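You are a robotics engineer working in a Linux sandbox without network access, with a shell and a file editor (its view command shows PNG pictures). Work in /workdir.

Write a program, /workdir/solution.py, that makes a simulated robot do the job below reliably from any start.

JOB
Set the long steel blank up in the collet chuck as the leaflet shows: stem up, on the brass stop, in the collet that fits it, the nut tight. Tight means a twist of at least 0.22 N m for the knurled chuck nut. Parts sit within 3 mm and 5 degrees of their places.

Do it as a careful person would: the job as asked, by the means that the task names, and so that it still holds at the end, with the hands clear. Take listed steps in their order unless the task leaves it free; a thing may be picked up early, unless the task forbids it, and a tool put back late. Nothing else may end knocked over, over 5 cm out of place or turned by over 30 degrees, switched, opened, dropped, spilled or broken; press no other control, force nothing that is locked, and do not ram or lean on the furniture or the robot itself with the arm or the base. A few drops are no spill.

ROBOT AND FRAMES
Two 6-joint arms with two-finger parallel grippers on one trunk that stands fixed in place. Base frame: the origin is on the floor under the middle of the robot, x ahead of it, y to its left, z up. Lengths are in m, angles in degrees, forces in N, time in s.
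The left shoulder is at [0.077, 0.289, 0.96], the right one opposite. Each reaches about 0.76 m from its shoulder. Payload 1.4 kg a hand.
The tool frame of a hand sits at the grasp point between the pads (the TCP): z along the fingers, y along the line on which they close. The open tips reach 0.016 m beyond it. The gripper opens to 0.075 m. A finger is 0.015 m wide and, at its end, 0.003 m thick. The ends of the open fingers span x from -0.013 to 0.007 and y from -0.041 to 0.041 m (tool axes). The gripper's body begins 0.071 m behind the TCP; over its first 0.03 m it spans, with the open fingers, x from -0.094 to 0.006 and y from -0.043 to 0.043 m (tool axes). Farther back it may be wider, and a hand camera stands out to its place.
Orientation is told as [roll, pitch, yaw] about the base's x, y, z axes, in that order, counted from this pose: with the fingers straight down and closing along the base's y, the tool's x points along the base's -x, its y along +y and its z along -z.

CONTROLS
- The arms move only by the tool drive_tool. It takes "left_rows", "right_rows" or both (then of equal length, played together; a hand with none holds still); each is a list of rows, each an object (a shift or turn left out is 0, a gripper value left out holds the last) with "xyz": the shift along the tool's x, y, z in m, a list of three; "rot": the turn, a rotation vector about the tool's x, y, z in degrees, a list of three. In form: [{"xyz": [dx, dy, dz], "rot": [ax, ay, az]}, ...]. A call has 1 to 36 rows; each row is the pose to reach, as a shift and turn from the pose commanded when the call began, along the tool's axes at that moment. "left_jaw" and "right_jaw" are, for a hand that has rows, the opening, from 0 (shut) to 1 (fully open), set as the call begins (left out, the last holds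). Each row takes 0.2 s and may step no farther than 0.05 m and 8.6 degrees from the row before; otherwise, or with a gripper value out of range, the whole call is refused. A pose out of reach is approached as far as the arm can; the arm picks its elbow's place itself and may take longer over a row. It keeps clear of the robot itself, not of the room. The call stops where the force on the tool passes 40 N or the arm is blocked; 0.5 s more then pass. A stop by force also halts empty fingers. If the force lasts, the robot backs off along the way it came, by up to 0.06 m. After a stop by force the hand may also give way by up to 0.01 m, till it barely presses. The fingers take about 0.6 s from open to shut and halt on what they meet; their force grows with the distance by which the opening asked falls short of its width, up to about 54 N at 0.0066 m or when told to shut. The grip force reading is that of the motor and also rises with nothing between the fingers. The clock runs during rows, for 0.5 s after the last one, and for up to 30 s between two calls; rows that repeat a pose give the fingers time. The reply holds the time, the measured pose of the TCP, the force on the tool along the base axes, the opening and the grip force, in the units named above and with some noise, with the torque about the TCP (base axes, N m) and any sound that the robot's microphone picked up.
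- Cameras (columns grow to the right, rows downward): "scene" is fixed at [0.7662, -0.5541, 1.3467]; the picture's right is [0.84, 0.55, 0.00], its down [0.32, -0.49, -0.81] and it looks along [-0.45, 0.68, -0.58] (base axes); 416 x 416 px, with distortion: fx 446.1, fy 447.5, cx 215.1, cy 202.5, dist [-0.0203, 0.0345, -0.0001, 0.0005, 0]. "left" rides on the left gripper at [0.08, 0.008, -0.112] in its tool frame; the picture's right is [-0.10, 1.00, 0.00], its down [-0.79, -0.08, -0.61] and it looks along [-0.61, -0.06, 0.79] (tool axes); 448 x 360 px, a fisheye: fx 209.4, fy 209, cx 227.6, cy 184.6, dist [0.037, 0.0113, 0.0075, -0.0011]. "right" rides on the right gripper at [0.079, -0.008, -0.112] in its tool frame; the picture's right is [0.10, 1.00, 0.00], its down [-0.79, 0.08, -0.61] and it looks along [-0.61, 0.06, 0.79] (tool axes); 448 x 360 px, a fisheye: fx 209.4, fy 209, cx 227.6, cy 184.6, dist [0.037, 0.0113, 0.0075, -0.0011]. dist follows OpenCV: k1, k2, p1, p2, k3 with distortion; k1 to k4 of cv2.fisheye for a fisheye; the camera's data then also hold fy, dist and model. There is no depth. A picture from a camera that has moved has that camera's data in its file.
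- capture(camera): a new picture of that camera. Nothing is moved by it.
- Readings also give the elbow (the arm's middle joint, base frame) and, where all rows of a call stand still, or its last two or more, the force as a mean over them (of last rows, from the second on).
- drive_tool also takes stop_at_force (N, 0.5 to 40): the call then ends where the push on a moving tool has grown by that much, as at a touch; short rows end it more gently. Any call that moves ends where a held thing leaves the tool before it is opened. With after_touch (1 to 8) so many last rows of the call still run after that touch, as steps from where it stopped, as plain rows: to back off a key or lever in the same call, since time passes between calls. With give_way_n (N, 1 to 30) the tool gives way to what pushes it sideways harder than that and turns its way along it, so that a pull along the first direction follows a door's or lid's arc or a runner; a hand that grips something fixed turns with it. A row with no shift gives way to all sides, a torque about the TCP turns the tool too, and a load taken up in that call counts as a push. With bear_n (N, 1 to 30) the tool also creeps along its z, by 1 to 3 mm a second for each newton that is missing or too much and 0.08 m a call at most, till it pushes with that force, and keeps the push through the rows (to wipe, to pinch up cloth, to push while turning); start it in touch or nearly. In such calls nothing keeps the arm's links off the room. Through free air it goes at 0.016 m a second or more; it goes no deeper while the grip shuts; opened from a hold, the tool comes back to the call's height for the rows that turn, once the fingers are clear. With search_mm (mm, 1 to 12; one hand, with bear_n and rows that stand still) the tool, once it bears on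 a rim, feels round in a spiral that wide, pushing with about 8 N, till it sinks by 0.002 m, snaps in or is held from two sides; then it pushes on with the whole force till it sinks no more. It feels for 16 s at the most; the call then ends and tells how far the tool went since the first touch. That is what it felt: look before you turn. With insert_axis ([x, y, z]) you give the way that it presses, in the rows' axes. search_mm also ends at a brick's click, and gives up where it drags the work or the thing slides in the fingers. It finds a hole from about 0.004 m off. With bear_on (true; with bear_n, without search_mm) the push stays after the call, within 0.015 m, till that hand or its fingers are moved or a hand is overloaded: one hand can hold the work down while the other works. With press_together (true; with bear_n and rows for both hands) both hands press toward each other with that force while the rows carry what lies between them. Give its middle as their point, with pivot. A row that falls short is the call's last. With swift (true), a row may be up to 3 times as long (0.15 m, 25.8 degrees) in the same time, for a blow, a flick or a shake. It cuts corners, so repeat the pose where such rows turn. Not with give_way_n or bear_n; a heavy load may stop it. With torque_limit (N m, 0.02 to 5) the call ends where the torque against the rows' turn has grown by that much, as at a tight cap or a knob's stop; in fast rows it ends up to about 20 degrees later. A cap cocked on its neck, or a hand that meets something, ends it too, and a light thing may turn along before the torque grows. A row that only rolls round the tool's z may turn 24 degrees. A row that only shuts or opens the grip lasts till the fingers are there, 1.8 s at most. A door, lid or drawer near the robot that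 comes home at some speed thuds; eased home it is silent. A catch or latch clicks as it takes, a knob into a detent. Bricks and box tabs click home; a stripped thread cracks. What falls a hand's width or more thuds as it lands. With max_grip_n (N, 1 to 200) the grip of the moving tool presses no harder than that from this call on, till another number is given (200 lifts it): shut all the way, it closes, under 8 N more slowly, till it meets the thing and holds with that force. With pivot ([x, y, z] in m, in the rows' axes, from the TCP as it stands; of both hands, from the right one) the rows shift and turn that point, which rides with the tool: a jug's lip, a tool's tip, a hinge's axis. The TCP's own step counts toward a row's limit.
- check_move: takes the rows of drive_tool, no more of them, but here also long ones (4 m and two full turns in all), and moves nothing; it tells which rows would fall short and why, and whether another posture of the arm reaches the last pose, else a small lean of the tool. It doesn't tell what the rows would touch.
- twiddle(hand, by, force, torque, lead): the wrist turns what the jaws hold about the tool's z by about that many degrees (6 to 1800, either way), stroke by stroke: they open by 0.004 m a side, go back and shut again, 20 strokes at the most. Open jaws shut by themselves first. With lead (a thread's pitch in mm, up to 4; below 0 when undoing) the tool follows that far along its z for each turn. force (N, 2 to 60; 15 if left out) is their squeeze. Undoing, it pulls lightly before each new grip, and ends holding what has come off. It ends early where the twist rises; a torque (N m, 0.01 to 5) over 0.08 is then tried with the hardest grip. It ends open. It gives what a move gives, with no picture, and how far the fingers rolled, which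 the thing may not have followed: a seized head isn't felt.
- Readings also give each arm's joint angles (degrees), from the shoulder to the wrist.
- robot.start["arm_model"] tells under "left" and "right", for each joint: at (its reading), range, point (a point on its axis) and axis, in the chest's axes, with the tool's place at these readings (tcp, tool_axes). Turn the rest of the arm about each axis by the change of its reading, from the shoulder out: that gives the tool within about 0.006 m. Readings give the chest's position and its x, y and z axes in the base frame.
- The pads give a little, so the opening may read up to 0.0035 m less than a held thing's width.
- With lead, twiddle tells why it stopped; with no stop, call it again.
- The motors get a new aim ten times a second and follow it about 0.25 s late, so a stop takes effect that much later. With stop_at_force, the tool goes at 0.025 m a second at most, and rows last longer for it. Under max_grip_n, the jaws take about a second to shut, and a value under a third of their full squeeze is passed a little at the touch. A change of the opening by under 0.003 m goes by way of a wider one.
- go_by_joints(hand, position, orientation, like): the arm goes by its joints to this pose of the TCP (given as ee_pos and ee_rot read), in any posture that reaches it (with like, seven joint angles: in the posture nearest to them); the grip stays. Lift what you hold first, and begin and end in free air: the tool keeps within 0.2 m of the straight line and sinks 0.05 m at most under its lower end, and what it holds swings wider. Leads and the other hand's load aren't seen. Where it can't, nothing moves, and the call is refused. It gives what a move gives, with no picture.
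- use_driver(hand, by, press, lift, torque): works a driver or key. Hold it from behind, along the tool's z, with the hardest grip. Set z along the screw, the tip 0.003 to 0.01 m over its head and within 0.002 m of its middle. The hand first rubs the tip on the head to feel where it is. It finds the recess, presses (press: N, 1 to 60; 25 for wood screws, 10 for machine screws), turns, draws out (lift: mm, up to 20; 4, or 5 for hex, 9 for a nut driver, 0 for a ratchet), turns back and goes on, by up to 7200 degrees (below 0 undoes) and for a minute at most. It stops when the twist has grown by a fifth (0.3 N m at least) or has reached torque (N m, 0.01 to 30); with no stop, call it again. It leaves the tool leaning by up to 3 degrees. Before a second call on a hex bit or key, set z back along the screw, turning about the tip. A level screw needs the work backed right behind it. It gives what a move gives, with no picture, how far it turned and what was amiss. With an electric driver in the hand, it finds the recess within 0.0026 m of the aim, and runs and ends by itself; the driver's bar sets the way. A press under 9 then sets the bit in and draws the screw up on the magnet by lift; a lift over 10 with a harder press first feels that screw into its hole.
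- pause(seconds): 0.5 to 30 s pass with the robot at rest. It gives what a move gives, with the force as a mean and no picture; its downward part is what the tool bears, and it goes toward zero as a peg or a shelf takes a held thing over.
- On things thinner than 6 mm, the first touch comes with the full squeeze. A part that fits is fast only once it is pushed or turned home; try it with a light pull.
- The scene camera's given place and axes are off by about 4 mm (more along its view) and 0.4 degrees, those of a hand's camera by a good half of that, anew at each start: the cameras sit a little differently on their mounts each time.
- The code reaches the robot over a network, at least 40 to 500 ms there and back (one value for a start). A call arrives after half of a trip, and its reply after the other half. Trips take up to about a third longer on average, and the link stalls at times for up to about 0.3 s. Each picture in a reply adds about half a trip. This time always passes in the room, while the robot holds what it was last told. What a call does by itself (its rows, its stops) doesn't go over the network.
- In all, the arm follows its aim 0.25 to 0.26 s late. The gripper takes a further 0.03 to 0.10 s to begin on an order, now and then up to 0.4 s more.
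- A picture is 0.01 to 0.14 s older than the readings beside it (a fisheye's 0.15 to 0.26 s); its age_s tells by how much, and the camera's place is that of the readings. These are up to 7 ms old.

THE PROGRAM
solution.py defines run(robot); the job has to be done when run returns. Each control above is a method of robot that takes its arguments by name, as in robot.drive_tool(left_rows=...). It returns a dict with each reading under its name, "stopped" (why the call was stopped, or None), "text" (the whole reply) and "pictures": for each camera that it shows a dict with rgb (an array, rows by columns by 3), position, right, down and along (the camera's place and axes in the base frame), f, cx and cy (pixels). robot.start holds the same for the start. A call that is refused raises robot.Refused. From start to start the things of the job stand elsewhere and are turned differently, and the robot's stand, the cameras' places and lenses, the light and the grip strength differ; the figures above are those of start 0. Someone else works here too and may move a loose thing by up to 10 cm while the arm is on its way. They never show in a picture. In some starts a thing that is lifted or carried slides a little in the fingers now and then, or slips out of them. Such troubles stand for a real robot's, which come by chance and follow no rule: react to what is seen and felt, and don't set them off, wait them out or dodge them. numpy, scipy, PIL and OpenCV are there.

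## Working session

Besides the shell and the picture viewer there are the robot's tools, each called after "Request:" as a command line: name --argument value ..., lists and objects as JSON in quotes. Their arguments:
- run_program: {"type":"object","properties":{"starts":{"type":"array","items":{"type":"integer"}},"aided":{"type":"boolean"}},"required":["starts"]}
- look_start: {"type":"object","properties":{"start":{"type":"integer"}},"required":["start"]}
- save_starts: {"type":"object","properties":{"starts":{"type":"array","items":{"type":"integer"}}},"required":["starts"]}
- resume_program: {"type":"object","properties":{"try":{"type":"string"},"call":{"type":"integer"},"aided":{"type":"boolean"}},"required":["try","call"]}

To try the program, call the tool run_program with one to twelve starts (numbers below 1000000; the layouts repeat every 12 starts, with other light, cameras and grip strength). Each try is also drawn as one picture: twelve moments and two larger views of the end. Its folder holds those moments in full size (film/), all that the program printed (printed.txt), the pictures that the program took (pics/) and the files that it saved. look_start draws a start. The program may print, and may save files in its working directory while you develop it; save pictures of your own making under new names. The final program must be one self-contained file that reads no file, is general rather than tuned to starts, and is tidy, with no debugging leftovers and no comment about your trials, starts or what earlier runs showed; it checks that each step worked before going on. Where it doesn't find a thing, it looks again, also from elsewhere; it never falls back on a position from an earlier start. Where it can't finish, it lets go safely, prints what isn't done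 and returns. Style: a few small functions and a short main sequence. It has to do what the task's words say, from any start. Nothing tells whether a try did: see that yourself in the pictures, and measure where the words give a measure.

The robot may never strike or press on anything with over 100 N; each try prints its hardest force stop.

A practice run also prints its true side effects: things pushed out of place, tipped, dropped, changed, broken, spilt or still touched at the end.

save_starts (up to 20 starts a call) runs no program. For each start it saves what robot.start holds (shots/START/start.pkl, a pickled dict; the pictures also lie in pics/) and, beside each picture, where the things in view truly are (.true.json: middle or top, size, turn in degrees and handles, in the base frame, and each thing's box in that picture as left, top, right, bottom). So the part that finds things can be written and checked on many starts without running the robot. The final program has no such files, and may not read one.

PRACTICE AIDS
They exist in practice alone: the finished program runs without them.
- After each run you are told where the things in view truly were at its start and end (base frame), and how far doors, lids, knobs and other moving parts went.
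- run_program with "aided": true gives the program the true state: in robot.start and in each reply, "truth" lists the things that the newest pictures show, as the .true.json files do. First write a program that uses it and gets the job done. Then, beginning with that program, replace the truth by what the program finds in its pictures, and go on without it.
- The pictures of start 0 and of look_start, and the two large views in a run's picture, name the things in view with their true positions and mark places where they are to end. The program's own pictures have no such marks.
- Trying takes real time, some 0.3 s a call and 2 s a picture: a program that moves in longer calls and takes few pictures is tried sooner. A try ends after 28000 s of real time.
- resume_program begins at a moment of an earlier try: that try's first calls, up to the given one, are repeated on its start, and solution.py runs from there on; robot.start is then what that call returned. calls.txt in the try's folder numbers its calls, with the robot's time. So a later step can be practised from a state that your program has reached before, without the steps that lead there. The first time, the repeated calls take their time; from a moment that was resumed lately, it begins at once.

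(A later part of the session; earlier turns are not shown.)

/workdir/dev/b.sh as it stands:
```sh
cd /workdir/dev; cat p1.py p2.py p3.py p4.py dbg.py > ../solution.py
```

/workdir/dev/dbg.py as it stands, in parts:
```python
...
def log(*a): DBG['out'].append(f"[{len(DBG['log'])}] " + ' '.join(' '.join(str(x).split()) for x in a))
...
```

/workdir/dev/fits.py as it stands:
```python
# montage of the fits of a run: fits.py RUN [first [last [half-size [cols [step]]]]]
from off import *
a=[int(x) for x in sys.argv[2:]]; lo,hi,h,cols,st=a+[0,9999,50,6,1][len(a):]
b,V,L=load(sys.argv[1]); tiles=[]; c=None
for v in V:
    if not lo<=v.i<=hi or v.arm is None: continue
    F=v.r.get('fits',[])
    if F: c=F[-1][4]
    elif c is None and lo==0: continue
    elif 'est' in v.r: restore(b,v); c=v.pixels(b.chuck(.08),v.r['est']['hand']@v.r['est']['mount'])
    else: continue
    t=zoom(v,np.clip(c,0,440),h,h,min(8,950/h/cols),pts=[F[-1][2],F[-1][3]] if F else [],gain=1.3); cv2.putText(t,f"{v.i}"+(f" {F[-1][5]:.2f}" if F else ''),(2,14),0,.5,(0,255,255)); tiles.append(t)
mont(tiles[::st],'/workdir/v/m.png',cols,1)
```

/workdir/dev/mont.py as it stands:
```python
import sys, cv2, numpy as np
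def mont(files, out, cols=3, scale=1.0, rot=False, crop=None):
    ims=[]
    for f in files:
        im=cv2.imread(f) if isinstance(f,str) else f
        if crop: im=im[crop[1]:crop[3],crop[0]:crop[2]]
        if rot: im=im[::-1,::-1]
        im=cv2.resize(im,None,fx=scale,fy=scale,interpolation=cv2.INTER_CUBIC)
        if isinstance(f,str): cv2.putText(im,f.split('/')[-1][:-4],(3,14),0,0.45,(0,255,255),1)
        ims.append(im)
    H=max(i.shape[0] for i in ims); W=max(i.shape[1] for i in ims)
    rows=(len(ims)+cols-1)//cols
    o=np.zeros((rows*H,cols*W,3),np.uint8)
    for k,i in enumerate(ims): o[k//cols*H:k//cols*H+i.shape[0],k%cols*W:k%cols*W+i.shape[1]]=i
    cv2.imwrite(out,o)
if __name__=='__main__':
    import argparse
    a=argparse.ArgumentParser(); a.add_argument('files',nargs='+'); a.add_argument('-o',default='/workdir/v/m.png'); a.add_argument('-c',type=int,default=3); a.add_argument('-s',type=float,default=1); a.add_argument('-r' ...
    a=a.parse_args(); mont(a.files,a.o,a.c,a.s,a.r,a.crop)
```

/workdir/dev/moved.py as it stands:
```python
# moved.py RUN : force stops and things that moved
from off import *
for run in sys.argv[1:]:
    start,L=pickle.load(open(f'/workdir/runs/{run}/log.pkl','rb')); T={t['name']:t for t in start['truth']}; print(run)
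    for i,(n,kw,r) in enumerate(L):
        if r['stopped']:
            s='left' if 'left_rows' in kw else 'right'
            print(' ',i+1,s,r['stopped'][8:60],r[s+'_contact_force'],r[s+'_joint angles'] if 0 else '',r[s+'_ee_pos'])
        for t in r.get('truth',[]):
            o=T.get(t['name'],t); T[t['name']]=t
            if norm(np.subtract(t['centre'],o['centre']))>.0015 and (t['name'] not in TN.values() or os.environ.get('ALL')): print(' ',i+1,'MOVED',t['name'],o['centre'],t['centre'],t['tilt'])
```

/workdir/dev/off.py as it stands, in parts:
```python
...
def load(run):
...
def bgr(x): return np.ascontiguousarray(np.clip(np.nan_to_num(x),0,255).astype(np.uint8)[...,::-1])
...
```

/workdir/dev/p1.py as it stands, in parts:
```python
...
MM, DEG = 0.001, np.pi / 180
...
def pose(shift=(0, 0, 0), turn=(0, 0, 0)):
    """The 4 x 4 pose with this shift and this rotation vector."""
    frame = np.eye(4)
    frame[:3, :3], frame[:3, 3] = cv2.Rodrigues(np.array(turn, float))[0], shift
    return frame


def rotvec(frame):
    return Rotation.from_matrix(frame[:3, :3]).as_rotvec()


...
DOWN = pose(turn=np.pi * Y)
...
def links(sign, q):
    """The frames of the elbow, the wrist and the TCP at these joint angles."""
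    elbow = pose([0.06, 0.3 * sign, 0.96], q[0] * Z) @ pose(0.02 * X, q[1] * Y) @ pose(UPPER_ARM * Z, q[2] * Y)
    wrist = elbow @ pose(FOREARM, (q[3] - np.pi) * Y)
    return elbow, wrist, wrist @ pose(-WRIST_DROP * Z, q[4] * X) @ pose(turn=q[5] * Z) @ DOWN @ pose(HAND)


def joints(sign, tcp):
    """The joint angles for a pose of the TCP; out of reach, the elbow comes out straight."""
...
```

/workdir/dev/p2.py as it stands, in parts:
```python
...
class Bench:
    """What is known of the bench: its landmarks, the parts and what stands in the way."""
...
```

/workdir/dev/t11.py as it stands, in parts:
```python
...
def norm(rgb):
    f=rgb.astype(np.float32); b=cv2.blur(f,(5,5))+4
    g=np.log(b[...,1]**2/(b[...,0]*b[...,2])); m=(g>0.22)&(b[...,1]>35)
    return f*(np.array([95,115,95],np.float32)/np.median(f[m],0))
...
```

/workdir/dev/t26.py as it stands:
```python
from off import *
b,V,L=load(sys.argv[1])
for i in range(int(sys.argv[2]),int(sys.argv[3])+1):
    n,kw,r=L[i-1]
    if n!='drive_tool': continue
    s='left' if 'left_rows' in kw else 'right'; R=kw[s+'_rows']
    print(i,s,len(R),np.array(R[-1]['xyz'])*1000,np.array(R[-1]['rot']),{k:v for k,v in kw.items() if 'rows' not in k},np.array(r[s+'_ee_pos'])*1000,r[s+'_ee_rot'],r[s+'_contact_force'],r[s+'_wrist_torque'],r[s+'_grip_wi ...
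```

```bash
cd /workdir/dev; export OMP_NUM_THREADS=1; python moved.py $(cd ../runs; ls -d 020*) | grep -v 'torque' | cut -c1-150; python t26.py 020_start6 110 119 | cut -c1-200; python fits.py 020_start6 112 150 60 6 1
```

```text
020_start0
020_start1
  126 left in row 6 (left hand): the force on the tool changed  [0.3, -0.6, 0.0]  [0.4005, 0.0195, 0.8504]
  160 left in row 9 (left hand): the held thing left the tool;  [-3.9, 1.2, 0.1]  [0.5554, 0.0835, 0.8962]
020_start10
  73 left in row 9 (left hand): the held thing left the tool;  [3.1, -0.6, 0.2]  [0.4615, 0.1496, 0.8664]
020_start11
020_start2
  118 left in row 6 (left hand): the force on the tool changed  [-1.5, 2.1, -0.1]  [0.3938, 0.0142, 0.8528]
020_start3
  163 left in row 5 (left hand): the force on the tool changed  [-1.7, 0.7, -0.7]  [0.389, 0.0074, 0.8639]
020_start4
020_start5
020_start6
  121 MOVED chuck parts board [0.533, 0.319, 0.732] [0.55, 0.324, 0.732] 0
020_start7
  78 left in row 6 (left hand): the held thing left the tool;  [2.3, 0.2, -1.3]  [0.4227, 0.2101, 0.7805]
020_start8
  101 left in row 9 (left hand): the force on the tool changed  [-2.5, 0.6, 0.6]  [0.3911, 0.0023, 0.8204]
020_start9
  201 right in row 10 (right hand): the force on the tool change [1.0, 0.4, -3.1]  [0.3908, 0.0046, 0.812]
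110 left 16 [-54.52  57.69  -0.18] [ 0.57 -0.29 39.26] {} [581.1 372.7 894.8] [6.9, -2.0, -76.6] [-7.8, -0.4, -3.2] [0.04, -0.61, 0.05] 0.0305 None
113 left 3 [  4.73 -17.2   59.02] [ 4.88  1.01 -0.04] {'left_jaw': 0.4} [544.5 371.4 836.6] [-2.7, -0.1, -76.7] [7.3, 0.8, 0.4] [-0.03, 0.02, -0.03] 0.0305 None
116 left 9 [-6.84 28.65 33.23] [-5.17 -0.85 -0.24] {'stop_at_force': 22} [558.  371.3 805.4] [-0.8, 0.2, -76.1] [-3.5, -0.6, 4.5] [0.03, -0.01, 0.01] 0.0298 None
```

View /workdir/v/m.png

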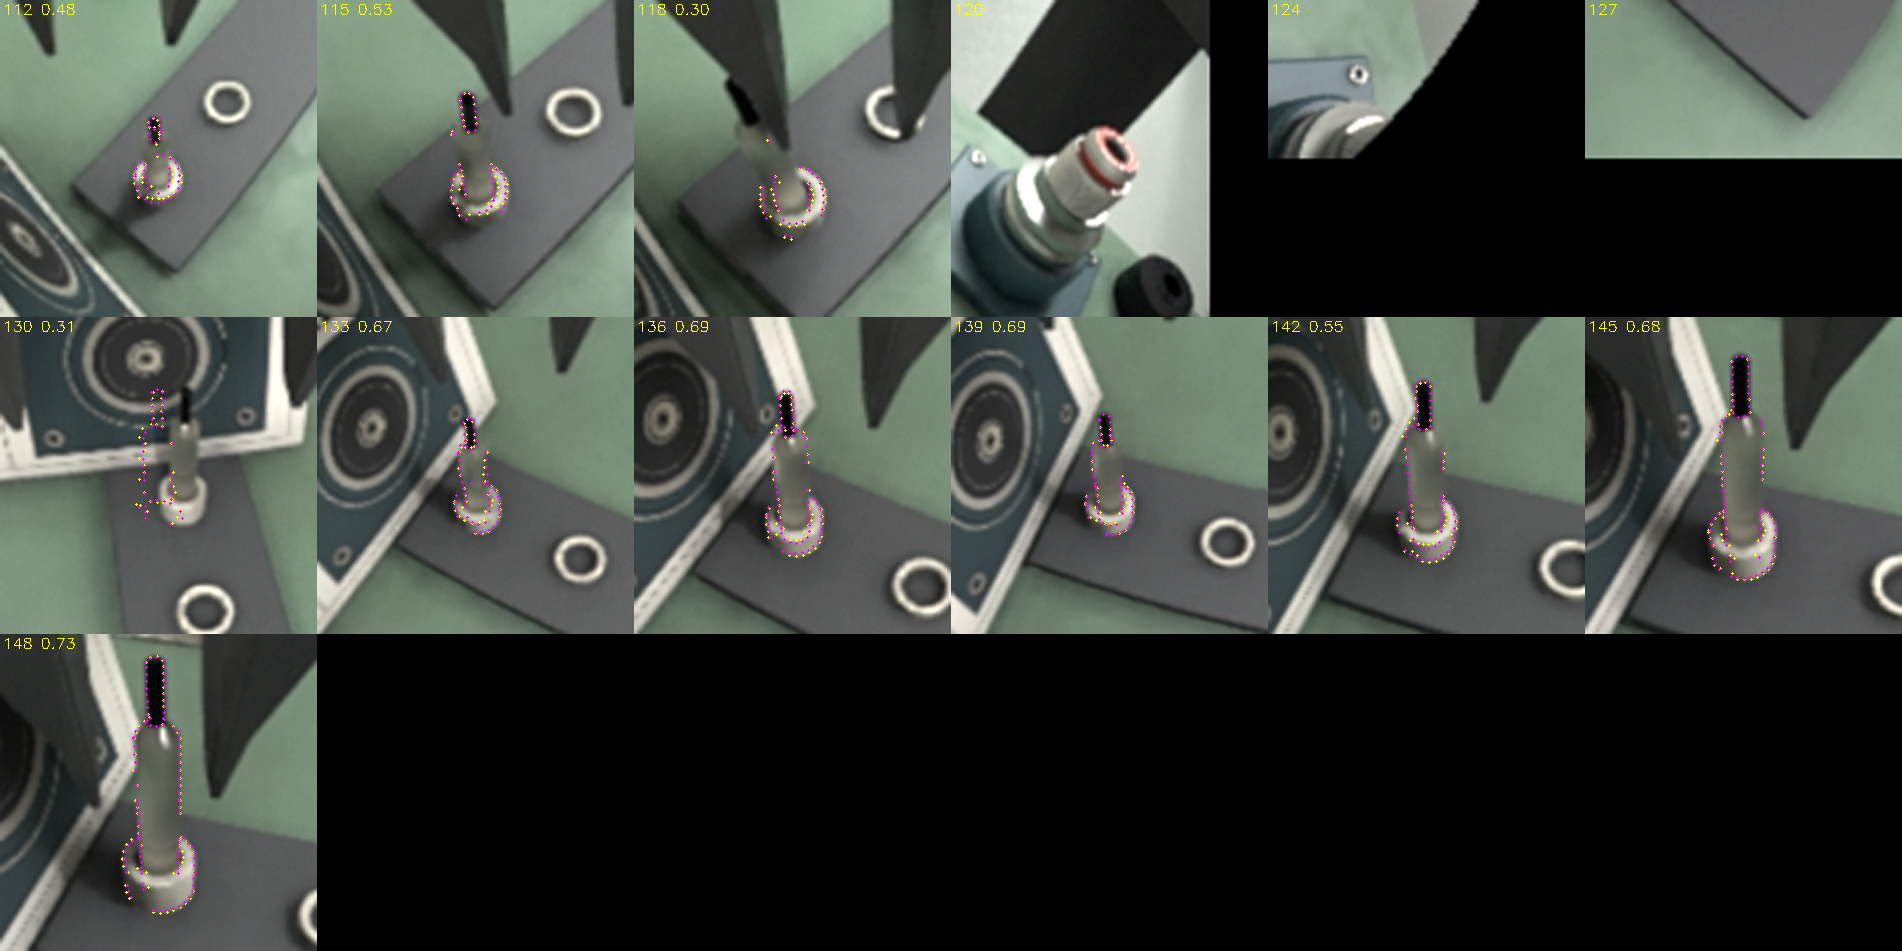

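```bash
cd /workdir/dev; export OMP_NUM_THREADS=1; cat > t29.py <<'E'
# aimed against reached poses
from off import *
def P(r,s): return pose(r[s+'_ee_pos'],Rotation.from_euler('xyz',r[s+'_ee_rot'],degrees=True).as_rotvec())@DOWN
for run in [os.path.basename(p) for a in sys.argv[2:] for p in sorted(glob.glob('/workdir/runs/'+a))]:
    start,L=pickle.load(open(f'/workdir/runs/{run}/log.pkl','rb')); prev=start
    for i,(n,kw,r) in enumerate(L):
        if n=='drive_tool':
            s='left' if 'left_rows' in kw else 'right'; sg=1 if s=='left' else -1; R=kw[s+'_rows'][-1]; aim=P(prev,s)@pose(R['xyz'],np.array(R['rot'])*DEG); got=P(r,s)
            if norm((aim-got)[:3,3])>float(sys.argv[1])/1000 and not r['stopped']:
                print(run,i+1,s[0],len(kw[s+'_rows']),'q',(joints(sg,aim)/DEG).round(0),'dq',((joints(sg,got)-joints(sg,aim))/DEG).round(1),((got-aim)[:3,3]*1000).round(0),r[s+'_contact_force'],r[s+'_wrist_torque'],round(r['clock']-prev['clock'],1))
        if 'left_ee_pos' in r: prev=r
E
python t29.py 6 '020*'
```

```text
020_start1 143 l 4 q [-22.  66.  34.  60.  -8. -18.] dq [-0.1 -0.7  0.1 -1.4  0.1 -0.2] [ 6. -3.  7.] [-9.3, 3.5, -0.6] [0.01, -0.06, 0.0] 1.7
020_start6 110 l 16 q [  3.  63.  28.  87.  -1. -80.] dq [ 0.   0.5 -0.8 -4.7 -0.   0.1] [21.  1. -0.] [-7.8, -0.4, -3.2] [0.04, -0.61, 0.05] 4.3
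020_start6 113 l 3 q [  4.  66.  36.  76.  -1. -80.] dq [-0.1 -3.1  5.9  2.2  0.1 -0.2] [-27.  -2.   2.] [7.3, 0.8, 0.4] [-0.03, 0.02, -0.03] 2.5
020_start6 116 l 9 q [  3.  66.  43.  69.  -1. -80.] dq [-0.1 -0.2 -0.3  3.7  0.6  0.4] [-14.   0.   4.] [-3.5, -0.6, 4.5] [0.03, -0.01, 0.01] 3.7
020_start6 121 l 17 q [  8.  56.  46.  67.  -6. -35.] dq [ 0.1 -1.1  3.6 -5.2 -0.9 -0.4] [ 9. -0. -7.] [5.6, 1.1, 0.7] [0.02, 0.01, -0.05] 5.2
020_start9 192 r 5 q [ 26.  78.  40.  13. -12. -12.] dq [-0.1  0.2  0.5  0.2  0.3 -0.1] [-3. -2. -7.] [-1.5, -0.7, -4.6] [-0.01, -0.08, 0.02] 1.7
```

```bash
cd /workdir/dev; export OMP_NUM_THREADS=1; cat > t30.py <<'E'
from off import *
for run in [os.path.basename(p) for a in sys.argv[1:] for p in sorted(glob.glob('/workdir/runs/'+a))]:
    start,L=pickle.load(open(f'/workdir/runs/{run}/log.pkl','rb'))
    m,c,s=[r for n,k,r in L if 'est' in r][-1]['est']['belief']
    Q=np.array([r['left_joint angles'] for n,k,r in L if 'left_joint angles' in r])
    def P(r,s): return pose(r[s+'_ee_pos'],Rotation.from_euler('xyz',r[s+'_ee_rot'],degrees=True).as_rotvec())@DOWN
    Q=np.array([joints(1,P(r,'left')) for n,k,r in L if 'left_joint angles' in r])/DEG; o=m[s['left offsets']]/DEG
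    print(run,o.round(1),(np.sqrt(np.diag(c)[s['left offsets']])/DEG).round(1),'q4max',Q[:,3].max().round(1),(Q[:,3].max()+o[3]).round(1),'q3min',Q[:,2].min().round(1))
E
python t30.py '020*' '016*'
```

```text
020_start0 [-1.  -1.   0.1 -3.2 -0.3  1.6] [0.4 0.3 0.3 0.2 0.1 0.2] q4max 87.8 84.5 q3min 31.6
020_start1 [-0.  -0.4 -1.6 -2.9 -0.1  1.8] [0.6 0.3 0.2 0.2 0.1 0.1] q4max 86.5 83.6 q3min 23.9
020_start10 [ 0.4 -1.2  0.7 -1.8  1.1 -5.2] [0.6 0.3 0.3 0.2 0.1 0.1] q4max 82.3 80.5 q3min 26.7
020_start11 [-0.3  0.4 -0.5  1.2  1.3 -2.3] [0.4 0.3 0.3 0.2 0.1 0.2] q4max 82.1 83.3 q3min 30.2
020_start2 [-0.3 -0.8  0.  -1.9  0.3  1.6] [0.6 0.3 0.3 0.2 0.1 0.1] q4max 86.9 84.9 q3min 32.4
020_start3 [ 0.8 -0.6  0.1  1.1  0.6 -0.7] [0.4 0.3 0.2 0.2 0.1 0.2] q4max 86.9 88.1 q3min 24.0
020_start4 [ 0.2  0.7 -0.8 -2.  -0.6  1.9] [0.5 0.3 0.2 0.2 0.1 0.2] q4max 85.0 83.0 q3min 37.4
020_start5 [-0.7 -0.7  0.6 -0.3  2.5  1.8] [0.6 0.3 0.3 0.2 0.1 0.2] q4max 83.8 83.5 q3min 23.4
020_start6 [-0.1  0.1  0.1  2.2  0.  -3.5] [0.6 0.2 0.2 0.1 0.1 0.1] q4max 82.4 84.6 q3min 26.7
020_start7 [-0.4 -1.8  1.   0.9  2.6 -1. ] [0.6 0.3 0.2 0.2 0.1 0.1] q4max 81.9 82.8 q3min 32.6
020_start8 [ 0.5 -0.  -0.2  1.3 -1.3  1.5] [0.6 0.3 0.2 0.1 0.1 0.1] q4max 82.6 83.8 q3min 28.5
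020_start9 [-0.2 -1.2  1.  -2.2  0.8 -6.5] [0.4 0.3 0.3 0.2 0.1 0.2] q4max 85.2 83.0 q3min 27.1
016_start0 [-0.6  0.2 -1.  -3.6  0.1  1.8] [0.4 0.4 0.5 0.3 0.2 0.2] q4max 84.5 80.9 q3min 14.2
016_start1 [ 0.1 -0.8 -0.3 -4.2 -0.   2.1] [0.5 0.3 0.4 0.3 0.1 0.2] q4max 82.0 77.8 q3min 39.9
016_start10 [ 0.8 -2.1  1.7 -2.4  0.8 -5. ] [0.5 0.3 0.3 0.2 0.1 0.1] q4max 81.8 79.4 q3min 48.1
016_start11 [-0.2  0.5 -0.4  1.3  1.4 -2.2] [0.3 0.3 0.3 0.2 0.1 0.2] q4max 81.6 83.0 q3min 33.9
016_start2 [-0.5 -0.9  0.4 -2.8  0.6  1.4] [0.4 0.3 0.4 0.3 0.1 0.2] q4max 85.5 82.7 q3min 35.3
016_start3 [ 0.3 -0.1  0.1  0.6  1.  -0.6] [0.4 0.4 0.5 0.3 0.3 0.3] q4max 82.4 83.0 q3min 35.4
016_start4 [ 0.3  0.7 -1.3 -2.3 -0.8  1.8] [0.4 0.2 0.2 0.2 0.1 0.1] q4max 81.5 79.2 q3min 34.2
016_start5 [-0.4 -1.   0.7 -0.5  2.4  1.9] [0.6 0.3 0.4 0.3 0.1 0.2] q4max 81.4 80.9 q3min 47.9
016_start6 [ 0.  -0.8  1.1  1.4  0.  -3.7] [0.5 0.2 0.2 0.2 0.1 0.1] q4max 82.0 83.4 q3min 67.4
016_start7 [-0.5 -1.4  0.9  1.1  2.7 -0.9] [0.5 0.3 0.3 0.3 0.1 0.2] q4max 81.6 82.6 q3min 37.5
016_start8 [ 0.3  0.2 -0.5  1.3 -1.2  2. ] [0.4 0.3 0.3 0.2 0.1 0.2] q4max 81.7 83.1 q3min 27.1
016_start9 [-0.4 -1.1  0.8 -2.5  1.  -6.6] [0.5 0.3 0.4 0.3 0.1 0.2] q4max 81.9 79.4 q3min 33.3
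```

```bash
cd /workdir/dev; cat > x_scan.py <<'E'

def run(robot):
    b = Bench(robot)
    for arm in b.arms:
        def row(q):
            s = inv(arm.reading) @ links(arm.sign, np.array(q) * DEG)[2]
            return {"xyz": s[:3, 3].tolist(), "rot": (rotvec(s) / DEG).tolist()}
        seen = set()
        for q in [[3,63,28,87,-1,-80],[3,63,28,87,-1,0],[3,63,28,82,-1,-80],[3,50,41,87,-1,-80],[3,50,41,87,-1,80],[3,50,41,87,-1,-40],[3,50,41,87,-1,115],[3,50,41,82,-1,115],[3,50,41,78,30,115],[3,50,41,78,-30,115],[3,50,41,78,60,0]]:
            t = robot.check_move(**{arm.side + "_rows": [row(q)]})["text"]
            print(arm.side, q, t[:230].replace('\n', ' '))
        break
E
cat p1.py p2.py p3.py p4.py x_scan.py > ../solution.py
```

```text
(no output)
```

Request:
run_program --starts '[6]' --aided true

```text
start 6: the program ran to its end; ended at 5 s after 11 calls; force stops 0; side effects: none; picture: runs/021_start6/film.png
truly, at the start (base frame, m): depth stop middle [0.423, 0.444, 0.735], turned 109.0 degrees; red-ringed collet middle [0.427, 0.238, 0.738], turned -17.0 degrees; long steel blank middle [0.573, 0.371, 0.772], turned -38.0 degrees; knurled chuck nut middle [0.266, 0.356, 0.733], turned -50.0 degrees; yellow-ringed collet middle [0.241, 0.435, 0.748], turned -45.0 degrees; collet board middle [0.285, 0.479, 0.729], turned -45.0 degrees; round nozzle middle [0.539, 0.133, 0.746], turned -45.0 degrees; blue-ringed collet middle [0.329, 0.523, 0.748], turned -45.0 degrees; two-way branch middle [0.59, 0.082, 0.752], turned -45.0 degrees; chuck parts board middle [0.533, 0.319, 0.732], turned -38.0 degrees; hose board middle [0.596, 0.139, 0.73], turned -45.0 degrees; coolant valve fitting middle [0.599, 0.193, 0.759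], turned -45.0 degrees; collet chuck leaflet middle [0.565, 0.533, 0.867], turned -45.0 degrees; short hose piece middle [0.653, 0.146, 0.751], turned -45.0 degrees
truly, at the end (base frame, m): depth stop middle [0.423, 0.444, 0.735], turned 109.0 degrees; red-ringed collet middle [0.427, 0.238, 0.738], turned -17.0 degrees; long steel blank middle [0.573, 0.371, 0.772], turned -38.0 degrees; knurled chuck nut middle [0.266, 0.356, 0.733], turned -50.0 degrees; yellow-ringed collet middle [0.241, 0.435, 0.748], turned -45.0 degrees; collet board middle [0.285, 0.479, 0.729], turned -45.0 degrees; round nozzle middle [0.539, 0.133, 0.746], turned -45.0 degrees; blue-ringed collet middle [0.329, 0.523, 0.748], turned -45.0 degrees; two-way branch middle [0.59, 0.082, 0.752], turned -45.0 degrees; chuck parts board middle [0.533, 0.319, 0.732], turned -38.0 degrees; hose board middle [0.596, 0.139, 0.73], turned -45.0 degrees; coolant valve fitting middle [0.599, 0.193, 0.759], turned -45.0 degrees; collet chuck leaflet middle [0.565, 0.533, 0.867], turned -45.0 degrees; short hose piece middle [0.653, 0.146, 0.751], turned -45.0 degrees
left [3, 63, 28, 87, -1, -80] every row is in reach
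left [3, 63, 28, 87, -1, 0] every row is in reach
left [3, 63, 28, 82, -1, -80] every row is in reach
left [3, 50, 41, 87, -1, -80] every row is in reach
left [3, 50, 41, 87, -1, 80] every row is in reach
left [3, 50, 41, 87, -1, -40] every row is in reach
left [3, 50, 41, 87, -1, 115] every row is in reach
left [3, 50, 41, 82, -1, 115] every row is in reach
left [3, 50, 41, 78, 30, 115] every row is in reach
left [3, 50, 41, 78, -30, 115] left hand would fall short: row 1 (row 1: joint 4 at its end (1 is at the shoulder); short by 0.203 m and 73.0 degrees; another posture of the arm reaches the last pose)
left [3, 50, 41, 78, 60, 0] every row is in reach
```

```bash
cd /workdir/dev; sh b.sh; export OMP_NUM_THREADS=1; cat > t30.py <<'E'
from off import *
def P(r,s): return pose(r[s+'_ee_pos'],Rotation.from_euler('xyz',r[s+'_ee_rot'],degrees=True).as_rotvec())@DOWN
for run in [os.path.basename(p) for a in sys.argv[1:] for p in sorted(glob.glob('/workdir/runs/'+a))]:
    start,L=pickle.load(open(f'/workdir/runs/{run}/log.pkl','rb')); o=set()
    for s,sg in (('left',1),('right',-1)):
        Q=np.array([joints(sg,P(r,s)) for n,k,r in L if 'left_joint angles' in r])/DEG
        o|={(s[0],*[int(x) for x in q[3:].round()]) for q in Q if q[3]>83 or q[3]>78 and abs(q[5])>55}
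    print(run,sorted(o))
b,V,L=load('020_start6'); mont([cv2.resize(bgr(v.rgb)[::-1,::-1],None,fx=1.5,fy=1.5) for v in V if v.i in (112,115)],'/workdir/v/m.png',2,1)
E
python t30.py '020*'
```

```text
020_start0 [('l', 83, 0, 59), ('l', 85, 0, -15), ('l', 85, 0, 32), ('l', 86, 0, -16), ('l', 86, 0, -15), ('l', 86, 0, -3), ('l', 87, 0, 64), ('l', 88, 0, 42)]
020_start1 [('l', 82, 0, 72), ('l', 86, 0, -16), ('l', 86, 0, 40), ('l', 86, 0, 72), ('l', 87, 0, 2)]
020_start10 [('r', 84, 0, -43)]
020_start11 [('l', 79, -1, 61)]
020_start2 [('l', 79, -1, 60), ('l', 83, 0, 45), ('l', 84, -1, 36), ('l', 85, 0, -16), ('l', 85, 0, -1), ('l', 86, 0, 32), ('l', 86, 1, -17), ('l', 87, 0, 30)]
020_start3 [('l', 83, -1, -31), ('l', 83, 0, -8), ('l', 84, -1, -32), ('l', 85, 0, 0), ('l', 87, -1, 0), ('r', 78, 2, -60), ('r', 79, 2, -60), ('r', 84, 2, 12)]
020_start4 [('l', 78, 1, 59), ('l', 83, 0, -15), ('l', 84, 1, 1), ('l', 84, 1, 69), ('l', 85, 0, 39)]
020_start5 [('l', 83, -3, 17), ('l', 84, -2, -6)]
020_start6 [('l', 78, -1, -80), ('l', 82, -1, -80), ('r', 84, 0, -22), ('r', 85, 0, -54)]
020_start7 []
020_start8 [('l', 79, 1, 65)]
020_start9 [('l', 78, -2, 65), ('l', 85, -1, -8)]
```

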